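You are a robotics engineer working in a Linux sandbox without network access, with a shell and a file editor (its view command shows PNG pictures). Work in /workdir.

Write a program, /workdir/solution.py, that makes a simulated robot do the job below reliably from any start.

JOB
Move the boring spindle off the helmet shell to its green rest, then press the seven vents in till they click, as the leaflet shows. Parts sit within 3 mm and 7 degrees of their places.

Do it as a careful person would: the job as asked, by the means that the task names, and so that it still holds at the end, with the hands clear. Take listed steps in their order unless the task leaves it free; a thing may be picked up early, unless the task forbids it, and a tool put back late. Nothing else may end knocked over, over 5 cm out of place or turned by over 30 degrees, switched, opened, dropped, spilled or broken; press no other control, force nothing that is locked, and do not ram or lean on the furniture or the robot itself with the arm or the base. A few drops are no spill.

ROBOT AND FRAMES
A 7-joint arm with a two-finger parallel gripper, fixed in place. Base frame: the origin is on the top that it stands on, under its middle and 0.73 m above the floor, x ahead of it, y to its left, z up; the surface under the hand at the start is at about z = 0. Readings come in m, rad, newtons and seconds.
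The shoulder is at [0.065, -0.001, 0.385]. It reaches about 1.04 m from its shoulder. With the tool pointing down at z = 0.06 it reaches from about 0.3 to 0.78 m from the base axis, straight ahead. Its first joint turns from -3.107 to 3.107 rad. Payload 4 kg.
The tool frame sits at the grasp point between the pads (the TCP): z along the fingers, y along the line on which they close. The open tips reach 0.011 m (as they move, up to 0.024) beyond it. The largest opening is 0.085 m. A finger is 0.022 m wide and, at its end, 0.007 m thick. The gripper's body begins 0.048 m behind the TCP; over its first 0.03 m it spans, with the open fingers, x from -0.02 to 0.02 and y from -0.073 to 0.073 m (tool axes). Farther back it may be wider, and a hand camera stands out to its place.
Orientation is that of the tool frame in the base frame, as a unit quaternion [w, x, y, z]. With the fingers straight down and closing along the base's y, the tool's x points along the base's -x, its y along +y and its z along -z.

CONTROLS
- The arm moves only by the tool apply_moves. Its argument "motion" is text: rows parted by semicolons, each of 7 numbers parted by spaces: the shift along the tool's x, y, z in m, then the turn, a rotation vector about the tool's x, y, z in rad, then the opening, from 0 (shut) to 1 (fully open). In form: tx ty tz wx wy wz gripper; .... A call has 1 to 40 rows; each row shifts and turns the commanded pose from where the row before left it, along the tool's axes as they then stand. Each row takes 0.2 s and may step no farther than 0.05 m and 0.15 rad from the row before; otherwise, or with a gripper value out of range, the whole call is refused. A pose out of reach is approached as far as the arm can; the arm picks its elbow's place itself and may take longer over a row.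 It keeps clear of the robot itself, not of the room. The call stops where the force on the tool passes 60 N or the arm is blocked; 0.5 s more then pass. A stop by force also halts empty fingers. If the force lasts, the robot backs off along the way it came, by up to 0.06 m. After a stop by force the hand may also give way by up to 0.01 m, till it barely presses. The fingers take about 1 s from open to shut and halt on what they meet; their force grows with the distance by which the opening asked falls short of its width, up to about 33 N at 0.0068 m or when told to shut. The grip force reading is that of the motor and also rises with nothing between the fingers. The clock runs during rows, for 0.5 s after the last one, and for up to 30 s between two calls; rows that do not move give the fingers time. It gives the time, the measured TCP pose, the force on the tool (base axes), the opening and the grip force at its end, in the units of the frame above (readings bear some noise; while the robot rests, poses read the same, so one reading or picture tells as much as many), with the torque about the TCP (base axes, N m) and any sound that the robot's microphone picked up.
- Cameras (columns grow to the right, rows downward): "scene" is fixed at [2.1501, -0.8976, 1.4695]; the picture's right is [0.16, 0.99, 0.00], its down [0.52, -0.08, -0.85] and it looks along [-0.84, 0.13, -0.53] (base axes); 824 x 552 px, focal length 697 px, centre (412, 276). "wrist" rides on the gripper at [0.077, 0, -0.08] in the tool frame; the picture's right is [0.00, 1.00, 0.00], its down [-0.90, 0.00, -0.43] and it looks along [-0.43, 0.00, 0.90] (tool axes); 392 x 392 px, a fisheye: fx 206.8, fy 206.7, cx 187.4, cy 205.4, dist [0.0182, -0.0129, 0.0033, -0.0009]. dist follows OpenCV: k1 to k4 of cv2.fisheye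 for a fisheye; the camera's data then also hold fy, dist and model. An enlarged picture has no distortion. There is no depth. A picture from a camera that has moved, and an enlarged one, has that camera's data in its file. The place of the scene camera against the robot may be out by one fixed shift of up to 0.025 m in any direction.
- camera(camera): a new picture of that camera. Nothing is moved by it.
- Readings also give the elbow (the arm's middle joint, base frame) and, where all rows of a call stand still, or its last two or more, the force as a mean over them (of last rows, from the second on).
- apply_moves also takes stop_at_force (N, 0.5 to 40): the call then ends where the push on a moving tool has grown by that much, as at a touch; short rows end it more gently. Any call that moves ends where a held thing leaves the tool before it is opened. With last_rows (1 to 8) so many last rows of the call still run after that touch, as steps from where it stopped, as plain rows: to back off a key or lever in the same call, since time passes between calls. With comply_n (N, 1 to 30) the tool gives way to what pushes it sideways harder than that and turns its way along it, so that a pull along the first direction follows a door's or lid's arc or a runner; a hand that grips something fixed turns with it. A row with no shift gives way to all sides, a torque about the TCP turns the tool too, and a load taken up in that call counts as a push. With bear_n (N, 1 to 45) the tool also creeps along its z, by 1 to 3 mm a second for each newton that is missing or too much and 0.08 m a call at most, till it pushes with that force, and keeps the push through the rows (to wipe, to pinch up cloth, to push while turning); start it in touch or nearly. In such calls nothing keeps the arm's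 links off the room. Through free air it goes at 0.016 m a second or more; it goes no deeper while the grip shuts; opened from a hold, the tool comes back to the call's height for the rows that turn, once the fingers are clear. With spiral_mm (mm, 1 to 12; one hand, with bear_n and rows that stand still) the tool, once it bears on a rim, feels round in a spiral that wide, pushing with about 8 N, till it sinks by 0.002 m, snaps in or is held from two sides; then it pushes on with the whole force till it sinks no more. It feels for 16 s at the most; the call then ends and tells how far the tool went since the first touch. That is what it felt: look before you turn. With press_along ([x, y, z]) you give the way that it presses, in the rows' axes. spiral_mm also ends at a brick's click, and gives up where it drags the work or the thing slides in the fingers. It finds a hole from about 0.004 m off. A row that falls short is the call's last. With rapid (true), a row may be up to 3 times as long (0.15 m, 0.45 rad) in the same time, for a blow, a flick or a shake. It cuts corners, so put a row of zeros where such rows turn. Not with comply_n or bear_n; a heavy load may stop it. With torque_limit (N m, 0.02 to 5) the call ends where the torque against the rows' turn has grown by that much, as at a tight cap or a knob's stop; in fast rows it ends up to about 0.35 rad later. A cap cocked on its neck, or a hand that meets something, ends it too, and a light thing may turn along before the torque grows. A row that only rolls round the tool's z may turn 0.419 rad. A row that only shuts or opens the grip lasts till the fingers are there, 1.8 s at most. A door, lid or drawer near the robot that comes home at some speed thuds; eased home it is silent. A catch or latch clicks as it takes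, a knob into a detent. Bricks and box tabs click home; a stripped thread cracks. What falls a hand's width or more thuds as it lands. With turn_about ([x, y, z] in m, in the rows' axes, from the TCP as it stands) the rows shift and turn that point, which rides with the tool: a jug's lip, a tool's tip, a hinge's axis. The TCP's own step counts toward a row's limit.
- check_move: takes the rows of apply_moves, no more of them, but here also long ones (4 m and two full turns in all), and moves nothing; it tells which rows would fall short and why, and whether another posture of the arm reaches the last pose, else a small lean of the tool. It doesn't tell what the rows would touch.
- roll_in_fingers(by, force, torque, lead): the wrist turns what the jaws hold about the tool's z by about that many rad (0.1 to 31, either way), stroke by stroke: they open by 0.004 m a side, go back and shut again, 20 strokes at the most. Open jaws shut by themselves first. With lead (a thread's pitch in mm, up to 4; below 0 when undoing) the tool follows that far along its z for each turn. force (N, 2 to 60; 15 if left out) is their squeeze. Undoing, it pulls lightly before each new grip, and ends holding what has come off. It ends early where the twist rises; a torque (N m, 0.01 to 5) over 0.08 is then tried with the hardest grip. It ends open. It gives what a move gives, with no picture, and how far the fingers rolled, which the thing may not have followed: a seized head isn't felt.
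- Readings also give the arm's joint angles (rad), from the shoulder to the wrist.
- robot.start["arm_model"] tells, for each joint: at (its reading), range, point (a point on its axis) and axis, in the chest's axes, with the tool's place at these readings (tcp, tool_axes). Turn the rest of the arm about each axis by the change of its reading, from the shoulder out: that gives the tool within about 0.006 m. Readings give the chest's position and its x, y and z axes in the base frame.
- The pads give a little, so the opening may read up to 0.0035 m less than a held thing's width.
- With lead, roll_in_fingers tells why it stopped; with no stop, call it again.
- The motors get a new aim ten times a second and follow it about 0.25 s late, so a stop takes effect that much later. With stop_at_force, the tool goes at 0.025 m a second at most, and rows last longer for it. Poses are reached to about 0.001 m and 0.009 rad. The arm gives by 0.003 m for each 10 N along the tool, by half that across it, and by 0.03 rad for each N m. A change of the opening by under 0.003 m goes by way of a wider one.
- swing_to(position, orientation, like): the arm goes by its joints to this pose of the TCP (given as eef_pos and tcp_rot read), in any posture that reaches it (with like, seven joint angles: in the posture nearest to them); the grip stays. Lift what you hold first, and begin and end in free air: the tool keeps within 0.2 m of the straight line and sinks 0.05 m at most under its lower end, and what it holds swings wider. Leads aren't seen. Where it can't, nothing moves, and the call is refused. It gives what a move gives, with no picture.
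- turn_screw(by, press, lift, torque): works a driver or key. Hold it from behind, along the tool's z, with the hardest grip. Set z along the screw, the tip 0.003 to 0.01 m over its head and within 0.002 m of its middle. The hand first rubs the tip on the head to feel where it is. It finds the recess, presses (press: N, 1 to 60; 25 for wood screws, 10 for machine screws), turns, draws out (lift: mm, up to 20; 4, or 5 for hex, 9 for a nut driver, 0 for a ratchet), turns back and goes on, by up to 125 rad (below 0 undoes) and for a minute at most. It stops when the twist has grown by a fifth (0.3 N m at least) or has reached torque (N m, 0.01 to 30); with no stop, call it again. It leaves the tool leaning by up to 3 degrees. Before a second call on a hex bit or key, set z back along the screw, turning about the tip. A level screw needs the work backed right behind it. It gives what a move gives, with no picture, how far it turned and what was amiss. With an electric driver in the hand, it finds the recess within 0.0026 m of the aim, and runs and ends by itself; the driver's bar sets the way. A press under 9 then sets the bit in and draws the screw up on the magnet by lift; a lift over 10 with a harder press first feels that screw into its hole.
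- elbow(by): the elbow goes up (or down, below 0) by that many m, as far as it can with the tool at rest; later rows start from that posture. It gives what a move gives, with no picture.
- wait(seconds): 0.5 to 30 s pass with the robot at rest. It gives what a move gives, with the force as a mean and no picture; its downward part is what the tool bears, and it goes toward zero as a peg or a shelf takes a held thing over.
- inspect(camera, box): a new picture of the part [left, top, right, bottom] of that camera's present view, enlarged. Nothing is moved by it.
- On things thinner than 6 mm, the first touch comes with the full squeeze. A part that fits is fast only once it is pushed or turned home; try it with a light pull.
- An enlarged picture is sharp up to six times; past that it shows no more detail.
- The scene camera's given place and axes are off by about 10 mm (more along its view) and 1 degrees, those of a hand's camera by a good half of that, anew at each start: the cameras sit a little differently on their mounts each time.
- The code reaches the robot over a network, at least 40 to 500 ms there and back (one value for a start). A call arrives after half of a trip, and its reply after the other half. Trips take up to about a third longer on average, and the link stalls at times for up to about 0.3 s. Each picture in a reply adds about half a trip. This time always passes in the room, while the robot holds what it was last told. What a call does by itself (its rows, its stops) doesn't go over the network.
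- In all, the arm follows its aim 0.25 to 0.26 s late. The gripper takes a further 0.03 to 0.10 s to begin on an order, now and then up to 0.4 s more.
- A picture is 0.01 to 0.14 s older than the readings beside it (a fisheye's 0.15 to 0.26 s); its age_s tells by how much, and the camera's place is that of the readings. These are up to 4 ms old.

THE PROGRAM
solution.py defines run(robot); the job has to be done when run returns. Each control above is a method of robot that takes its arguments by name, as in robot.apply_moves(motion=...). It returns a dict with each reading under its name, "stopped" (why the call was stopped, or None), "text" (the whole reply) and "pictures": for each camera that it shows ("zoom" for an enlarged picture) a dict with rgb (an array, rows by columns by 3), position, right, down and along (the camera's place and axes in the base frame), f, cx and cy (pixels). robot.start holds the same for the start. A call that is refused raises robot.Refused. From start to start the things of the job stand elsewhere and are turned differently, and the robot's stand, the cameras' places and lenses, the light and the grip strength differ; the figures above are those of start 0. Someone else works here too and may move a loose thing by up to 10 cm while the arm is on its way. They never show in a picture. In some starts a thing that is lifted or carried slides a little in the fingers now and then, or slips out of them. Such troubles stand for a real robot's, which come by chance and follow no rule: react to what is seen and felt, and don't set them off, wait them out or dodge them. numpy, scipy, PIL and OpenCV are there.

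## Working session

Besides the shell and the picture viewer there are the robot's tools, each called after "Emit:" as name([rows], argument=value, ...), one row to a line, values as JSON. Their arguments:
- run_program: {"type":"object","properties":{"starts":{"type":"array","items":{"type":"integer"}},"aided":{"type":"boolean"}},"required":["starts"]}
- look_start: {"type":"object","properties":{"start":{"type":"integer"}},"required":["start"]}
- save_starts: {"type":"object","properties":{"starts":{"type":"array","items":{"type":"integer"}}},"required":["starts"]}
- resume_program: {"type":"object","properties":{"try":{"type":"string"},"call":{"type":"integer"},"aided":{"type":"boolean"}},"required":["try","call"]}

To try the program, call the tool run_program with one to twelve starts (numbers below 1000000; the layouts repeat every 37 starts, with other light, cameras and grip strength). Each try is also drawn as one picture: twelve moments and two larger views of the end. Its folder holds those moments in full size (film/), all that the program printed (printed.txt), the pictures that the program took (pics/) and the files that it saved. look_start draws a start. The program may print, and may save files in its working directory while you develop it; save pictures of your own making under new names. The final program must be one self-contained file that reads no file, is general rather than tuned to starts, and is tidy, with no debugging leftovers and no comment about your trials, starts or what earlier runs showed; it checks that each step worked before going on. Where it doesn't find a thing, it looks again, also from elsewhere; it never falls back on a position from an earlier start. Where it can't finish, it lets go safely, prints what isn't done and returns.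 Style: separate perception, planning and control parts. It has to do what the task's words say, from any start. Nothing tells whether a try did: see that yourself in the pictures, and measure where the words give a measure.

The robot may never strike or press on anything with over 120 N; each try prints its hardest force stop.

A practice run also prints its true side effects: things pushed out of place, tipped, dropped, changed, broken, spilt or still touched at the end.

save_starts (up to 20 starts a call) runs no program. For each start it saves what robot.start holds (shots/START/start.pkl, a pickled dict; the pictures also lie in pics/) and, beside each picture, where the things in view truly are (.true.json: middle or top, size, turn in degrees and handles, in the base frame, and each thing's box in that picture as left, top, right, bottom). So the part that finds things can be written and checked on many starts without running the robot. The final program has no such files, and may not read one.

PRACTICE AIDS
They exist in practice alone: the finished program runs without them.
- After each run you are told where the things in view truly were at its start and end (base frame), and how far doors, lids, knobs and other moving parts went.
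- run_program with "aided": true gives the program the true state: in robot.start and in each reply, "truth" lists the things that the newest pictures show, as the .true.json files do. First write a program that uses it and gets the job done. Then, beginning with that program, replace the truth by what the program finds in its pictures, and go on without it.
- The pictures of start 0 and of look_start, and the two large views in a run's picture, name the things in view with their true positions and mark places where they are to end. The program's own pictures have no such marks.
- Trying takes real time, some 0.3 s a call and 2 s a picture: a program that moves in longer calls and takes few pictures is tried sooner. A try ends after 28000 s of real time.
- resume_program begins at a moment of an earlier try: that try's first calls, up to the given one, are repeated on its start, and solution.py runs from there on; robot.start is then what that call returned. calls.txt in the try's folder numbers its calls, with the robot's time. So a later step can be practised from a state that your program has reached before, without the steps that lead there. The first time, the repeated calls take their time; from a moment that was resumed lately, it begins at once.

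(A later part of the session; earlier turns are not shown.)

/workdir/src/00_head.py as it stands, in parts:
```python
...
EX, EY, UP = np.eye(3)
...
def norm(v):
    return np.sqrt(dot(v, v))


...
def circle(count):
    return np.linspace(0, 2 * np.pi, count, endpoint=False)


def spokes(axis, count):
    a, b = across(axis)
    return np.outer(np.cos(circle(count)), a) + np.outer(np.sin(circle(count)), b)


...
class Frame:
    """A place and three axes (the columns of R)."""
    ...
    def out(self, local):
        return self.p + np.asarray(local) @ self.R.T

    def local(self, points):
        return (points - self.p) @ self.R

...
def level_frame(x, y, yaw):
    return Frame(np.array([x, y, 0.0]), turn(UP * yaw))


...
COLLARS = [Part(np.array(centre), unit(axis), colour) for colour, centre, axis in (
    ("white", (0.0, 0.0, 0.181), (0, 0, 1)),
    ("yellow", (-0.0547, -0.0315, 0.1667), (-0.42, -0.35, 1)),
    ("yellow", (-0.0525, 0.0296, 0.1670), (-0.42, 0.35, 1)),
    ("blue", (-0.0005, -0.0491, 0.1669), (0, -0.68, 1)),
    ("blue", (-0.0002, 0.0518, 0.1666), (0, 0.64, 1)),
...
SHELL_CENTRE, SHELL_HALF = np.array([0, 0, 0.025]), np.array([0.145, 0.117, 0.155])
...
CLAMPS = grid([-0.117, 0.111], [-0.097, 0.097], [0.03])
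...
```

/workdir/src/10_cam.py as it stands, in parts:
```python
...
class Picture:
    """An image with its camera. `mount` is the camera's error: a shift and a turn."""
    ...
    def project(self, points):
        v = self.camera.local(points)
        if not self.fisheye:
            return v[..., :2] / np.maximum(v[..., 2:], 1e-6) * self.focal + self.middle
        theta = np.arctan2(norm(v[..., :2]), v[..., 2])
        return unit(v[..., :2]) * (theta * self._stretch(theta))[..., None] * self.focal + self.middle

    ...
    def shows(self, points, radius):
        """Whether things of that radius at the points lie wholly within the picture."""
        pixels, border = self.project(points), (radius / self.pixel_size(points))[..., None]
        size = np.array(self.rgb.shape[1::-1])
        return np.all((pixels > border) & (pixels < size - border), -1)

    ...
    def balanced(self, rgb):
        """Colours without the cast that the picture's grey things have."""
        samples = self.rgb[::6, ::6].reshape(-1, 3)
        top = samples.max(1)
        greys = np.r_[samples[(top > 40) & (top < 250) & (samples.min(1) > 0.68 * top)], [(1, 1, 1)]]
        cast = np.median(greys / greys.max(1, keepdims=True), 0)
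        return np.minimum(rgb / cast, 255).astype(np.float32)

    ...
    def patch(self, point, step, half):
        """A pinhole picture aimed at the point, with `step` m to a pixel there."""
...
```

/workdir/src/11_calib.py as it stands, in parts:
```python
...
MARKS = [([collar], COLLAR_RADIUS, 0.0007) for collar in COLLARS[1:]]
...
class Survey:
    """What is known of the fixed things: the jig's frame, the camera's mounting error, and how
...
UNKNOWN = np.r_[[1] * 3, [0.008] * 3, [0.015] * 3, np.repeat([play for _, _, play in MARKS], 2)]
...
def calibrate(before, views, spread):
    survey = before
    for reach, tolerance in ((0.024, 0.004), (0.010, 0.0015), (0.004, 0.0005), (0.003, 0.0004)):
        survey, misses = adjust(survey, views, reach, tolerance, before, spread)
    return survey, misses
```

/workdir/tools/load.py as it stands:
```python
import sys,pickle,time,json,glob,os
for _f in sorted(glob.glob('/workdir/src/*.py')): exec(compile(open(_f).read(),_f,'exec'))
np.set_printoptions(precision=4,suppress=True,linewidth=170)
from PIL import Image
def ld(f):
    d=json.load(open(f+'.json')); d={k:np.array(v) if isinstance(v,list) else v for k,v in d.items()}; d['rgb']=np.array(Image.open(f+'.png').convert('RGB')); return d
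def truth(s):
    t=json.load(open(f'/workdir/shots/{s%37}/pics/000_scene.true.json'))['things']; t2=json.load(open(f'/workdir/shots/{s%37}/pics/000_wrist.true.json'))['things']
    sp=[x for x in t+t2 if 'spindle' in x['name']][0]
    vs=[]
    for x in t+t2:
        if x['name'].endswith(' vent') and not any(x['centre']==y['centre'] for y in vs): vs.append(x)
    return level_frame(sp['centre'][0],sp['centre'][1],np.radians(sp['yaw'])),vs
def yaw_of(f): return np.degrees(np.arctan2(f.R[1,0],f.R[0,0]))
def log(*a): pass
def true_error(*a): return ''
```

```bash
cd /workdir; for s in 8 23; do echo == $s; grep -v "like\|  tile" runs/017_start$s/log.txt | sed 's/ q \[[^]]*\]//' | cut -c1-220 | sed -n 12,30p; done; for s in 15 1 14; do echo == $s; grep -v "like\|  tile" runs/017_start$s/log.txt | cut -c1-220 | tail -n 16; done
```

```text
== 8
collars [-54.6184 -31.4626 166.7474 -52.4699  29.6179 167.0064  -0.6582 -48.9474 167.0038  -0.3385  51.8015 166.5991  48.3577 -28.3843 167.0857  53.473   30.4065 167.3704] truth [([0.453, 0.01, 0.242], -45.0, 0)]
  route 1
   move [0.2568 0.2438 0.0999] miss [-0.019  -0.219   0.4614] F [0.4, 0.4, 0.0] w 0.0852 t 41.4 
pick yellow [0.254  0.241  0.0255] [0. 0. 1.] cost 1.3012797278551658 held [-0.009  0.     0.019] [ 0.1736  0.     -0.9848] 0.042
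   move [0.2568 0.2438 0.0999] miss [ 0.281  -0.219   0.1614] F [-0.8, -1.0, 0.0] w 0.0416 t 42.8 
  saw yellow 0.88 [0.253  0.2406 0.0266] [-0.001  -0.0103  0.9999] | true yel err [-1.  -0.3  1.1] tilt 0 (mine 1) yaw -76.0
  saw white 0.51 [0.3072 0.2606 0.0236] [0.0349 0.181  0.9829] | true whi err [ 0.1 -2.3 -1.8] tilt 0 (mine 11) yaw 20.0
   move [0.2566 0.243  0.1   ] miss [-0.0419 -0.1742 -0.2019] F [0.0, 0.3, 0.6] w 0.0416 t 49.2 
pick yellow [0.2532 0.2408 0.0256] [-0.001  -0.0103  0.9999] cost 0.8996314792492743 held [-0.009 -0.     0.019] [ 0.1808 -0.     -0.9835] 0.042
   move [0.249  0.2372 0.0458] miss [ 0.2577 -0.1761 -0.9389] F [0.4, -0.8, 1.0] w 0.0416 t 52.3 
   move [0.249  0.2372 0.0458] miss [ 0.2577 -0.0761 -0.7389] F [0.3, 0.8, -0.6] w 0.0001 t 53.7 
   move [0.249  0.2372 0.0458] miss [ 0.2577 -0.0761 -0.8389] F [1.0, -0.8, -1.0] w 0.0421 t 55.1 
   move [0.2566 0.243  0.1   ] miss [-0.2419 -0.8742 -0.0019] F [0.5, 0.2, -0.8] w 0.0416 t 56.3 
   move [0.2566 0.243  0.18  ] miss [-0.3419 -0.3742  0.1981] F [0.4, 0.3, -0.6] w 0.0416 t 57.7 
  route 2
   move [0.5446 0.2046 0.2778] miss [-0.3845 -0.1484 -0.1972] F [-0.3, 0.1, -0.2] w 0.0416 t 64.7 
   move [ 0.7334 -0.0585  0.483 ] miss [-0.1501  0.285  -0.1469] F [-0.2, -0.1, 0.2] w 0.0416 t 67.4 
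   move [ 0.393  -0.218   0.0895] miss [ 0.8  0.2 -0. ] F [-0.5, -0.5, -0.3] w 0.0416 t 70.5 
pick red [ 0.393  -0.218   0.0155] [0. 0. 1.] cost 1.2824907917139816 held [0.    0.    0.019] [ 0.  0. -1.] 0.042
== 23
collars [-54.8451 -31.4674 166.6504 -52.5935  29.8621 166.869   -0.9513 -49.1    166.9     -0.1901  51.9613 166.4968  48.3793 -28.1933 167.1507  53.6825  30.4141 167.2715] truth [([0.417, 0.045, 0.242], -45.0, 0)]
  route 1
   move [0.616  0.089  0.0895] miss [ 0.1 -0.  -0.4] F [0.4, 0.5, -0.2] w 0.0852 t 42.6 
pick yellow [0.616  0.089  0.0155] [0. 0. 1.] cost 1.132124418514071 held [0.    0.    0.019] [ 0.  0. -1.] 0.042
   move [0.616  0.089  0.0895] miss [ 0.3  0.1 -0.3] F [-1.0, -0.2, 0.1] w 0.0418 t 44.4 
  saw yellow 0.79 [0.616  0.0882 0.0158] [0.0014 0.0099 0.9999] | true yel err [-0.  -0.9  0.3] tilt 0 (mine 1) yaw -73.0
   move [0.6154 0.088  0.0919] miss [-0.36    0.2642  0.7168] F [0.7, -0.8, -0.1] w 0.0418 t 51.4 
pick yellow [0.6159 0.0881 0.0156] [0.0014 0.0099 0.9999] cost 1.2208447768797472 held [ 0.007 -0.     0.021] [-0.0785  0.     -0.9969] 0.042
   move [0.6126 0.0841 0.0371] miss [0.6733 0.6116 0.1068] F [0.0, 0.7, 0.0] w 0.0418 t 54.8 
   move [0.6126 0.0841 0.0371] miss [0.5733 0.6116 0.4068] F [-0.2, -0.1, -0.1] w 0.0 t 56.4 
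   move [0.6126 0.0841 0.0371] miss [0.5733 0.6116 0.3068] F [0.6, 0.1, -0.2] w 0.0419 t 57.9 
   move [0.6154 0.088  0.0919] miss [-0.16    0.8642 -0.0832] F [-0.3, -0.4, 0.3] w 0.0419 t 59.2 
   move [0.6154 0.088  0.1719] miss [-0.26    0.2642 -0.4832] F [-0.4, 0.2, -0.7] w 0.0419 t 60.8 
  route 1
   move [0.653  0.128  0.0895] miss [-0.7  0.5 -0.3] F [0.2, 0.3, 0.6] w 0.0419 t 67.3 
pick yellow [0.653  0.128  0.0155] [0. 0. 1.] cost 0.5929599257140674 held [0.    0.    0.019] [ 0.  0. -1.] 0.042
  saw yellow 0.82 [0.6529 0.1265 0.0144] [0.0043 0.0063 1.    ] | true yel err [-0.1 -1.6 -1.1] tilt 0 (mine 0) yaw -75.0
   move [0.6533 0.127  0.0895] miss [-0.5739 -0.208  -0.2481] F [0.5, -0.5, -0.9] w 0.0419 t 73.9 
pick yellow [0.6534 0.1269 0.0155] [0.0043 0.0063 1.    ] cost 0.560003619060394 held [-0.    -0.     0.019] [ 0.0073  0.     -1.    ] 0.042
== 15
   move [ 0.6319 -0.1739  0.1809] miss [ 0.2748 -0.3748 -1.6157] F [-0.9, -0.4, -0.1] w 0.0426 q [-0.305, 0.948, 0.026, 1.094, -0.063, 1.178, -0.442] t 273.8 
  route 1
   move [ 0.6319 -0.1739  0.1009] miss [ 0.1748 -0.5748 -0.6157] F [-0.5, 0.1, 0.1] w 0.0426 q [-0.305, 1.056, 0.026, 1.134, -0.07, 1.031, -0.431] t 280.1 
pick blue [ 0.633  -0.175   0.0265] [0. 0. 1.] cost 0.7168669657527187 held [0.008 0.    0.019] [-0.0872  0.     -0.9962] 0.042
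  saw blue 0.75 [ 0.6307 -0.1714  0.0212] [-0.3804  0.819   0.4295] | true blu err [-0.6 -0.1 -2.7] tilt 64 (mine 65) yaw 27.0
   move [ 0.6319 -0.1739  0.1809] miss [-0.8252  0.5252 -0.4157] F [-0.4, 0.1, -0.9] w 0.0426 q [-0.302, 0.942, 0.033, 1.101, -0.068, 1.176, -0.438] t 286.9 
  route 1
   move [ 0.6319 -0.1739  0.1009] miss [ 0.4748 -0.3748 -0.3157] F [-0.7, -0.4, -0.6] w 0.0426 q [-0.302, 1.056, 0.033, 1.134, -0.077, 1.03, -0.428] t 293.9 
pick blue [ 0.633  -0.175   0.0265] [0. 0. 1.] cost 0.7162753497866681 held [0.008 0.    0.019] [-0.0872  0.     -0.9962] 0.042
  saw blue 0.77 [ 0.6306 -0.1713  0.0211] [-0.3781  0.8152  0.4387] | true blu err [-0.7 -0.  -2.9] tilt 64 (mine 64) yaw 27.0
   move [ 0.6319 -0.1739  0.1809] miss [-0.7252  0.8252 -1.2157] F [-0.2, 0.0, 0.0] w 0.0426 q [-0.311, 0.944, 0.01, 1.1, -0.049, 1.176, -0.45] t 301.5 
  route 1
   move [ 0.6319 -0.1739  0.1009] miss [ 0.3748 -0.6748 -0.1157] F [-0.4, 0.6, 0.2] w 0.0426 q [-0.312, 1.056, 0.014, 1.134, -0.058, 1.03, -0.438] t 308.0 
pick blue [ 0.633  -0.175   0.0265] [0. 0. 1.] cost 0.7159936011301733 held [0.008 0.    0.019] [-0.0872  0.     -0.9962] 0.042
  saw blue 0.77 [ 0.6306 -0.1715  0.0213] [-0.3759  0.8159  0.4393] | true blu err [-0.7 -0.2 -2.7] tilt 64 (mine 64) yaw 27.0
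   move [ 0.6319 -0.1739  0.1809] miss [ 0.8748 -0.0748  1.8843] F [0.7, -0.2, 0.4] w 0.0426 q [-0.307, 0.944, 0.019, 1.091, -0.056, 1.185, -0.447] t 314.0 
== 1
   move [ 0.69   -0.1976  0.1805] miss [-0.2     0.9961 -0.1424] F [-0.5, 0.3, 0.2] w 0.0423 q [-0.478, 1.257, 0.012, 0.489, -0.396, 1.607, -1.061] t 260.1 
  route 1
   move [ 0.69   -0.1976  0.1005] miss [-0.1    -0.1039 -0.8424] F [0.4, -0.1, 0.4] w 0.0423 q [-0.482, 1.356, 0.012, 0.518, -0.398, 1.491, -1.009] t 265.6 
pick yellow [ 0.69   -0.173   0.0265] [0. 0. 1.] cost 1.8187602835043675 held [0.009  0.     0.0225] [-0.4226  0.     -0.9063] 0.042
  saw yellow 0.81 [ 0.686  -0.171   0.0219] [-0.9929  0.1191  0.002 ] | true yel err [ 0.4  1.5 -0.1] tilt 90 (mine 90) yaw 83.0
   move [ 0.69   -0.1976  0.1805] miss [0.5    0.1961 1.1576] F [-1.2, 0.1, 0.0] w 0.0423 q [-0.48, 1.26, 0.012, 0.475, -0.396, 1.618, -1.065] t 272.3 
  route 1
   move [ 0.69   -0.1976  0.1005] miss [-0.6     0.5961 -0.6424] F [-0.2, -0.3, -0.2] w 0.0423 q [-0.482, 1.354, 0.01, 0.524, -0.398, 1.489, -1.009] t 278.1 
pick yellow [ 0.69   -0.173   0.0265] [0. 0. 1.] cost 1.8220413824212327 held [0.009  0.     0.0225] [-0.4226  0.     -0.9063] 0.042
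  saw yellow 0.78 [ 0.6861 -0.1711  0.0222] [-0.9928  0.12    0.003 ] | true yel err [0.6 1.4 0.2] tilt 90 (mine 90) yaw 83.0
   move [ 0.69   -0.1976  0.1805] miss [-0.3    -1.4039  1.2576] F [0.6, 0.3, -0.5] w 0.0423 q [-0.482, 1.258, 0.012, 0.478, -0.394, 1.616, -1.061] t 284.2 
  route 1
   move [ 0.69   -0.1976  0.1005] miss [-0.5    -0.0039  0.0576] F [-0.5, -0.5, 0.0] w 0.0423 q [-0.482, 1.354, 0.01, 0.522, -0.398, 1.489, -1.009] t 289.7 
pick yellow [ 0.69   -0.173   0.0265] [0. 0. 1.] cost 1.8235869017214503 held [0.009  0.     0.0225] [-0.4226  0.     -0.9063] 0.042
  saw yellow 0.79 [ 0.686  -0.171   0.0217] [-0.9924  0.123   0.0032] | true yel err [ 0.5  1.5 -0.3] tilt 90 (mine 90) yaw 83.0
   move [ 0.69   -0.1976  0.1805] miss [0.7    0.9961 1.2576] F [0.1, 0.4, 0.5] w 0.0423 q [-0.478, 1.258, 0.01, 0.48, -0.394, 1.614, -1.065] t 295.9 
== 14
   move [ 0.5439 -0.0072  0.1865] miss [-0.0091 -0.0211  0.3863] F [0.8, -0.2, -0.3] w 0.0423 q [0.881, 0.939, 0.468, 2.292, 2.007, 0.73, 1.702] t 478.0 
   move [0.4768 0.0511 0.1337] miss [-0.0313  0.791   0.0702] F [0.4, -0.2, -0.1] w 0.0425 q [0.634, 0.925, 0.105, 1.726, 0.661, 1.018, 0.379] t 482.8 
   move [0.4606 0.246  0.0895] miss [ 0.2454  0.5    -0.732 ] F [-0.5, 0.6, 0.0] w 0.0421 q [0.478, 0.946, 0.01, 1.508, -0.157, 0.93, -0.36] t 486.1 
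pick blue [0.449  0.246  0.0155] [0. 0. 1.] cost 1.8341436123905885 held [ 0.008  -0.      0.0195] [-0.2588  0.     -0.9659] 0.042
  saw blue 0.72 [0.4485 0.2468 0.0073] [-0.0141  0.001  -0.9999] | true blu err [-0.5  0.8  0.8] tilt 180 (mine 179) yaw 137.0
  saw white 0.32 [0.3957 0.2894 0.0258] [-0.3455 -0.9333  0.0982] | true blu err [-51.7  47.6  14.3] tilt 180 (mine 84) yaw 137.0
  route 2
   move [0.4923 0.3944 0.1691] miss [-0.1607  0.3925  0.315 ] F [-0.5, -0.1, 0.7] w 0.0421 q [0.693, 0.829, 0.099, 1.419, -0.36, 0.845, -0.375] t 493.0 
   move [0.448  0.2468 0.0821] miss [-0.1037  0.1999  0.4566] F [0.2, 0.7, -0.6] w 0.0421 q [0.881, 0.874, 0.485, 1.833, -0.677, 0.606, -0.044] t 495.0 
pick blue [0.448  0.2468 0.0066] [-0.0141  0.001  -0.9999] cost 14.729383121320378 held [0.     0.     0.0205] [-0.0141  0.      0.9999] 0.042
   move [0.448  0.2468 0.0271] miss [-0.6037 -0.0001 -0.4434] F [0.5, 0.1, -0.2] w 0.0421 q [0.822, 0.984, 0.391, 1.822, -0.74, 0.487, 0.007] t 498.4 
   move [0.448  0.2468 0.0271] miss [-0.5037  0.0999 -0.0434] F [0.7, -0.2, 0.3] w 0.0242 q [0.824, 0.983, 0.391, 1.822, -0.74, 0.487, 0.007] t 499.8 
   move [0.448  0.2468 0.0391] miss [-0.1037 -0.1001 -0.1434] F [-0.1, -0.2, -0.2] w 0.0242 q [0.834, 0.958, 0.408, 1.826, -0.724, 0.511, -0.007] t 500.7 
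   move [0.448  0.2468 0.0821] miss [-0.7037 -0.7001  0.2566] F [-0.3, -0.1, 0.0] w 0.0242 q [0.873, 0.871, 0.471, 1.834, -0.661, 0.599, -0.056] t 501.9 
   move [0.448  0.2468 0.0821] miss [-0.4037 -0.8001  0.0566] F [-0.9, -0.7, -0.5] w 0.0423 q [0.873, 0.871, 0.471, 1.834, -0.661, 0.599, -0.058] t 503.0 
   move [0.448  0.2468 0.1621] miss [-0.0037 -0.9001 -0.5434] F [1.1, 0.2, 0.6] w 0.0423 q [0.937, 0.721, 0.574, 1.808, -0.539, 0.771, -0.154] t 504.6 
```

```bash
cd /workdir && cat > /tmp/a.py <<'E'
exec(open('/workdir/tools/load.py').read())
def silhouette(p,J,c,h):
    e=(J.local(p.camera.p)-c)/h; d=norm(e); n=e/d
    pts=c+h*(n/d+np.sqrt(1-1/d**2)*spokes(n,120))
    return J.out(pts[pts[:,2]>0.02])
ims=[]
for run,names,mount,(x,y,yaw) in (('015_start19',['031_zoom','037_zoom','046_zoom','025_zoom'],[-0.0035,-0.0002,0.0057,0.0074,0.0002,0.0048],(0.0954,0.4883,45.0)),('016_start2',['040_zoom','068_zoom','089_zoom','035_zoom'],[-0.0041,0.0013,0.0079,-0.0017,-0.0089,-0.0016],(0.3629,0.3277,0))):
    J=level_frame(x,y,np.radians(yaw))
    for n in names:
        p=Picture(ld(f'runs/{run}/pics/{n}'),np.array(mount)); k=500/p.rgb.shape[0]; im=cv2.resize(p.rgb.astype(np.uint8),None,fx=k,fy=k)[:500,:500].copy()
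        for pts,col in ((silhouette(p,J,SHELL_CENTRE,SHELL_HALF),(255,0,0)),(J.out(spokes(UP,90)*SHELL_HALF+[0,0,0.02]),(0,0,255)),(J.out(CLAMPS),(255,0,255))):
            for h in p.project(pts)*k:
                if np.abs(h).max()<5000: cv2.circle(im,tuple(int(v) for v in h),1+(col[2]==col[0])*2,col,-1)
        ims.append(cv2.resize(im,(500,500)))
Image.fromarray(np.concatenate([np.concatenate(ims[i:i+4],1) for i in range(0,8,4)],0)).save('view/a.png')
E
python /tmp/a.py
```

```text
(no output)
```

View /workdir/view/a.png

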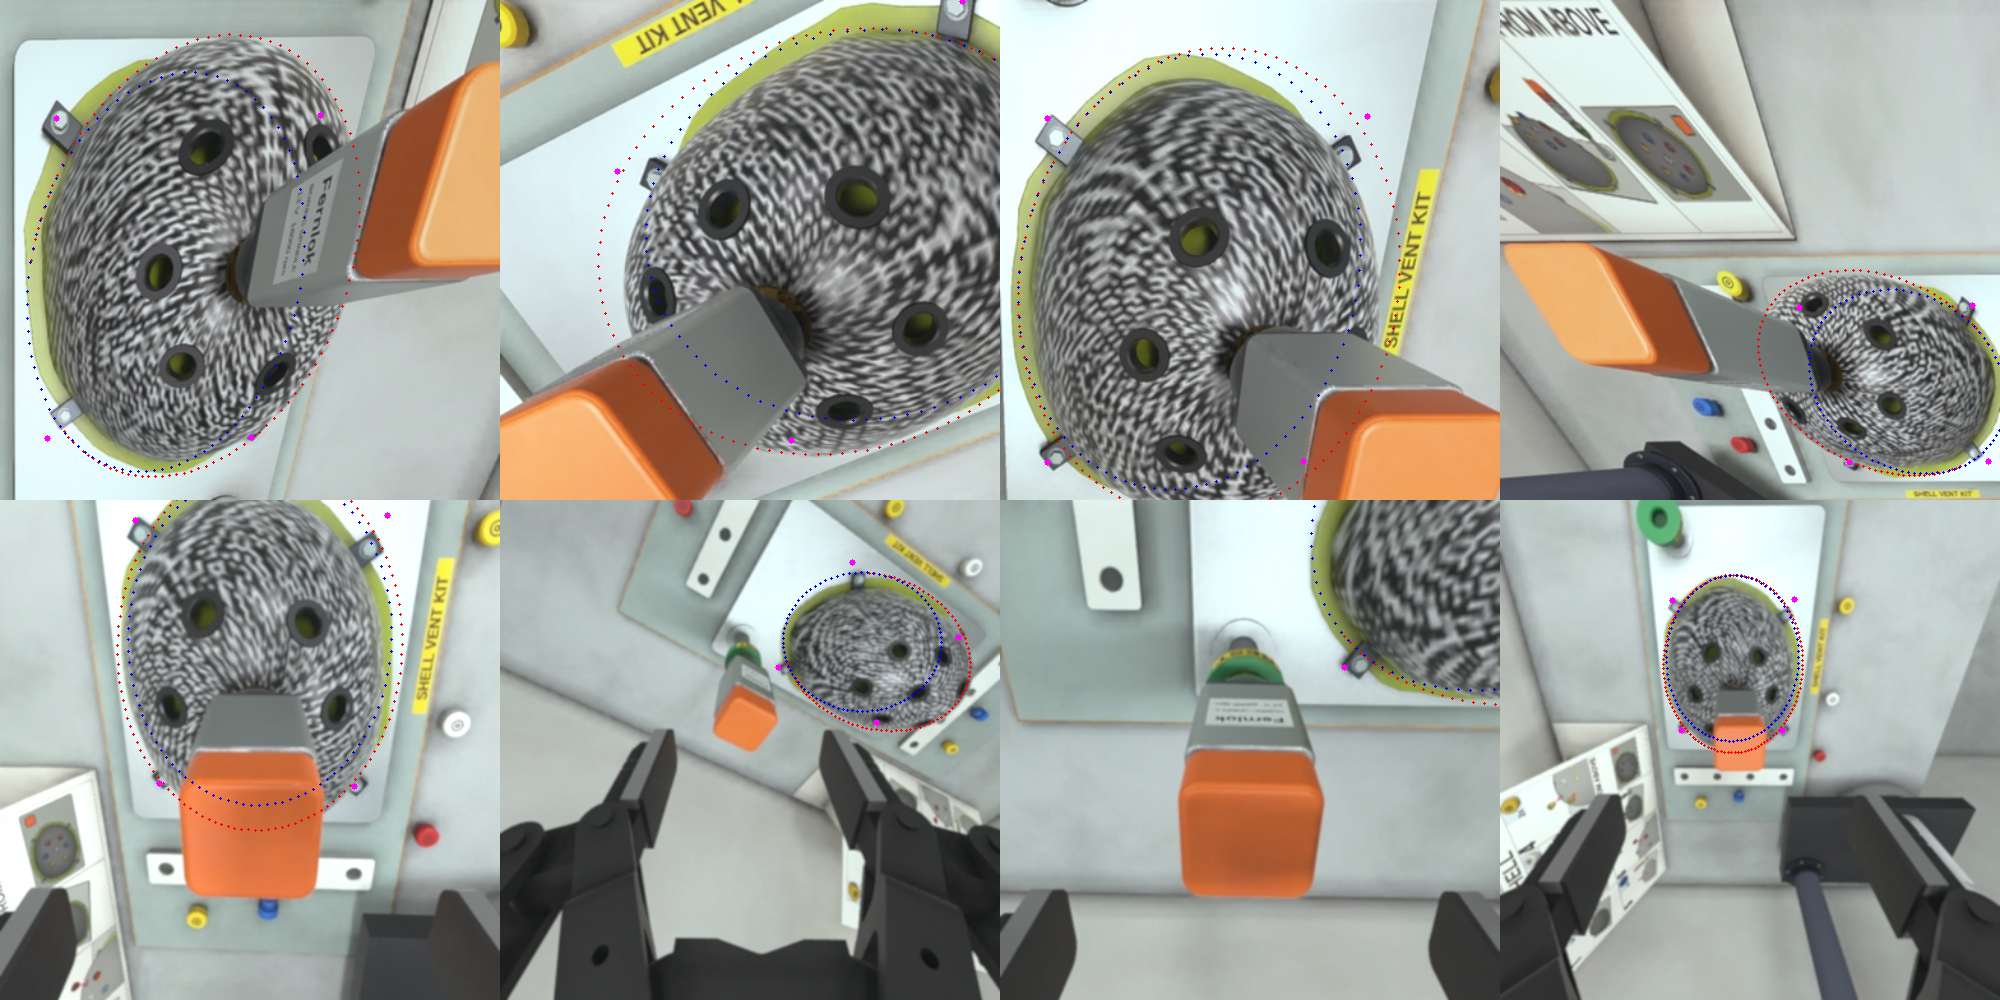

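```bash
cd /workdir && cat > /tmp/shell.py <<'E'
exec(open('/workdir/tools/load.py').read())
rays=[];eyes=[];pics=[]
for f in sorted(glob.glob('runs/01[57]_*/calib.pkl')):
    p,R,views=pickle.load(open(f,'rb'))
    sv,m=calibrate(Survey(Frame(p,R),np.zeros(6),np.zeros((len(MARKS),2))),views,UNKNOWN); J=sv.jig
    for data,_ in views:
        P=Picture(data,sv.mount); c=J.out([0,0,0.09])
        if not P.shows(c,0.03): continue
        Q=P.patch(c,0.0008,0.2); g=np.log(Q.rgb.mean(-1)+20)
        hi=np.abs(g-cv2.GaussianBlur(g,(0,0),2.5)); dark=cv2.erode(g,np.ones((3,3)))
        sat=1-Q.balanced(Q.rgb).min(-1)/(Q.balanced(Q.rgb).max(-1)+1)
        m=((cv2.blackhat(g) if 0 else cv2.morphologyEx(g,cv2.MORPH_BLACKHAT,np.ones((7,7))))>0.15)&(sat<0.22)
        m=cv2.morphologyEx(m.astype(np.uint8),cv2.MORPH_CLOSE,cv2.getStructuringElement(2,(11,11)))
        m=cv2.morphologyEx(binary_fill_holes(m).astype(np.uint8),cv2.MORPH_OPEN,cv2.getStructuringElement(2,(41,41)))
        cs,_=cv2.findContours(m,cv2.RETR_EXTERNAL,cv2.CHAIN_APPROX_NONE)
        if not cs: continue
        cs=max(cs,key=len)[::8,0].astype(float); r=Q.rays(cs); pts=Q.camera.p+r*0.35
        ok=P.shows(pts,0.025)
        line=Q.camera.p+r[:,None]*np.linspace(0.05,0.6,100)[:,None]
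        L=J.local(line); ok&=~((norm(L[...,:2])<0.045)&(L[...,2]>0.19)&(L[...,2]<0.34)).any(1)
        rays.append(r[ok]@J.R); eyes.append(np.tile(J.local(Q.camera.p),(ok.sum(),1))); pics.append((Q,J,cs[ok]))
pickle.dump((np.concatenate(rays),np.concatenate(eyes),[(Q.data,J.p,J.R,c) for Q,J,c in pics]),open('/tmp/sil.pkl','wb')); print(len(pics),sum(map(len,rays)))
E
python /tmp/shell.py; cat > /tmp/shell2.py <<'E'
exec(open('/workdir/tools/load.py').read())
rays,eyes,pics=pickle.load(open('/tmp/sil.pkl','rb'))
rays,eyes=rays[::2],eyes[::2]
t=np.linspace(0.19,0.021,60); line=eyes[:,None]+rays[:,None]*((t-eyes[:,2:])/rays[:,2:])[...,None]
col=np.array([c.centre-0.002*c.axis for c in COLLARS[1:]]+[(0,0,0.1785)])
def f1(x,p):
    s=(p-x[:3])/x[3:6]; n=norm(s); return (n-1)*n/norm(s/x[3:6])
def f2(x,p):
    s=np.abs(p-x[:3])/x[3:6]+1e-9; n=((s[...,0]**x[7]+s[...,1]**x[7])**(x[6]/x[7])+s[...,2]**x[6])**(1/x[6]); return (n-1)*norm(p-x[:3])/n
def f3(x,p):
    s=np.abs(p-x[:3])/x[3:6]+1e-9; n=((s**x[6]).sum(-1))**(1/x[6]); return (n-1)*norm(p-x[:3])/n
for f,x0 in ((f1,np.r_[SHELL_CENTRE,SHELL_HALF]),(f3,np.r_[SHELL_CENTRE,SHELL_HALF,2]),(f2,np.r_[SHELL_CENTRE,SHELL_HALF,2,2])):
    r=least_squares(lambda x:np.r_[f(x,line).min(1),10*f(x,col)]/0.002,x0,loss='cauchy',x_scale=[0.01]*6+[0.1]*(len(x0)-6))
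    e=f(r.x,line).min(1); print(r.x,np.percentile(e,[5,25,50,75,95])*1000,f(r.x,col)*1000)
    k=f(r.x,line).argmin(1); tp=line[np.arange(len(k)),k]; az=np.degrees(np.arctan2(tp[:,1],tp[:,0]))
    for lo,hi in ((0.02,0.05),(0.05,0.09),(0.09,0.13),(0.13,0.19)):
        print('  z',lo,[ (round(np.median(e[m])*1000,1) if m.sum()>5 else None) for a in range(-180,180,30) for m in [(tp[:,2]>lo)&(tp[:,2]<=hi)&(az>a)&(az<a+30)]].__repr__().replace('np.float64',''))
ims=[]
for d,p,R,c in pics[::7][:8]:
    im=np.asarray(d['rgb']).astype(np.uint8).copy()
    for h in c: cv2.circle(im,tuple(int(v) for v in h),2,(255,0,0),-1)
    ims.append(im)
Image.fromarray(np.concatenate([np.concatenate(ims[i:i+4],1) for i in range(0,8,4)],0)).save('view/a.png')
E
python /tmp/shell2.py
```

```text
75 3507
[-0.0051  0.0031  0.05    0.1261  0.0999  0.1342] [-9.0664 -2.1888  0.0365  3.0603  8.3379] [-0.0586 -3.8488 -0.0297 -2.3748  0.4937  1.4967 -5.5528]
  z 0.02 [None, (4.5), (1.2), (0.2), (-1.1), (-5.3), (-3.5), (0.7), (-0.1), (-9.1), None, (0.3)]
  z 0.05 [(6.3), (9.8), (3.0), (-1.3), None, (-2.1), (2.9), (-0.7), (1.9), (-2.1), (-0.6), (-0.6)]
  z 0.09 [(1.7), (7.4), (6.9), (-1.2), (-0.7), (-2.6), (4.3), (5.3), (1.4), (-1.5), None, (-0.9)]
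  z 0.13 [(6.6), None, None, None, None, None, None, None, None, None, None, None]
[-0.0053  0.003   0.0538  0.1258  0.1     0.1249  2.0056] [-9.1559 -2.2602  0.0192  3.1129  8.4507] [ 3.2827 -0.0815  3.2792  1.1744  4.0397  5.0971 -0.0232]
  z 0.02 [None, None, (1.3), (0.5), (-0.5), None, (-3.6), (0.8), (-0.2), (-13.1), None, (0.6)]
  z 0.05 [(5.8), (9.1), (2.5), (-1.9), (-4.3), (-2.1), (3.0), (0.4), (0.9), (-2.6), (-1.0), (-1.6)]
  z 0.09 [(2.2), (7.8), (6.5), (-1.2), (-0.6), None, (4.6), (6.0), (1.4), (-1.6), (-1.5), (-0.7)]
  z 0.13 [None, None, None, None, None, None, None, None, None, None, None, None]
[-0.0052  0.003   0.0533  0.126   0.1001  0.1321  1.928   2.0021] [-9.0729 -2.2754  0.0139  3.1105  8.4216] [-0.0448 -3.9124 -0.0146 -2.3632  0.6511  1.7657 -6.7301]
  z 0.02 [None, None, (1.3), (0.5), (-0.6), None, (-3.8), (0.8), (-0.2), (-13.1), None, (0.5)]
  z 0.05 [(6.1), (9.2), (2.6), (-1.7), (-3.7), (-2.2), (2.8), (-0.5), (0.8), (-2.5), (-0.7), (-1.0)]
  z 0.09 [(1.9), (7.8), (6.7), (-1.2), (-0.6), None, (4.6), (5.7), (1.5), (-1.6), None, (-0.8)]
  z 0.13 [(6.9), None, None, None, None, None, None, None, None, None, None, None]/tmp/shell2.py:11: RuntimeWarning: invalid value encountered in power
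  s=np.abs(p-x[:3])/x[3:6]+1e-9; n=((s**x[6]).sum(-1))**(1/x[6]); return (n-1)*norm(p-x[:3])/n
/tmp/shell2.py:9: RuntimeWarning: invalid value encountered in power
  s=np.abs(p-x[:3])/x[3:6]+1e-9; n=((s[...,0]**x[7]+s[...,1]**x[7])**(x[6]/x[7])+s[...,2]**x[6])**(1/x[6]); return (n-1)*norm(p-x[:3])/n
```

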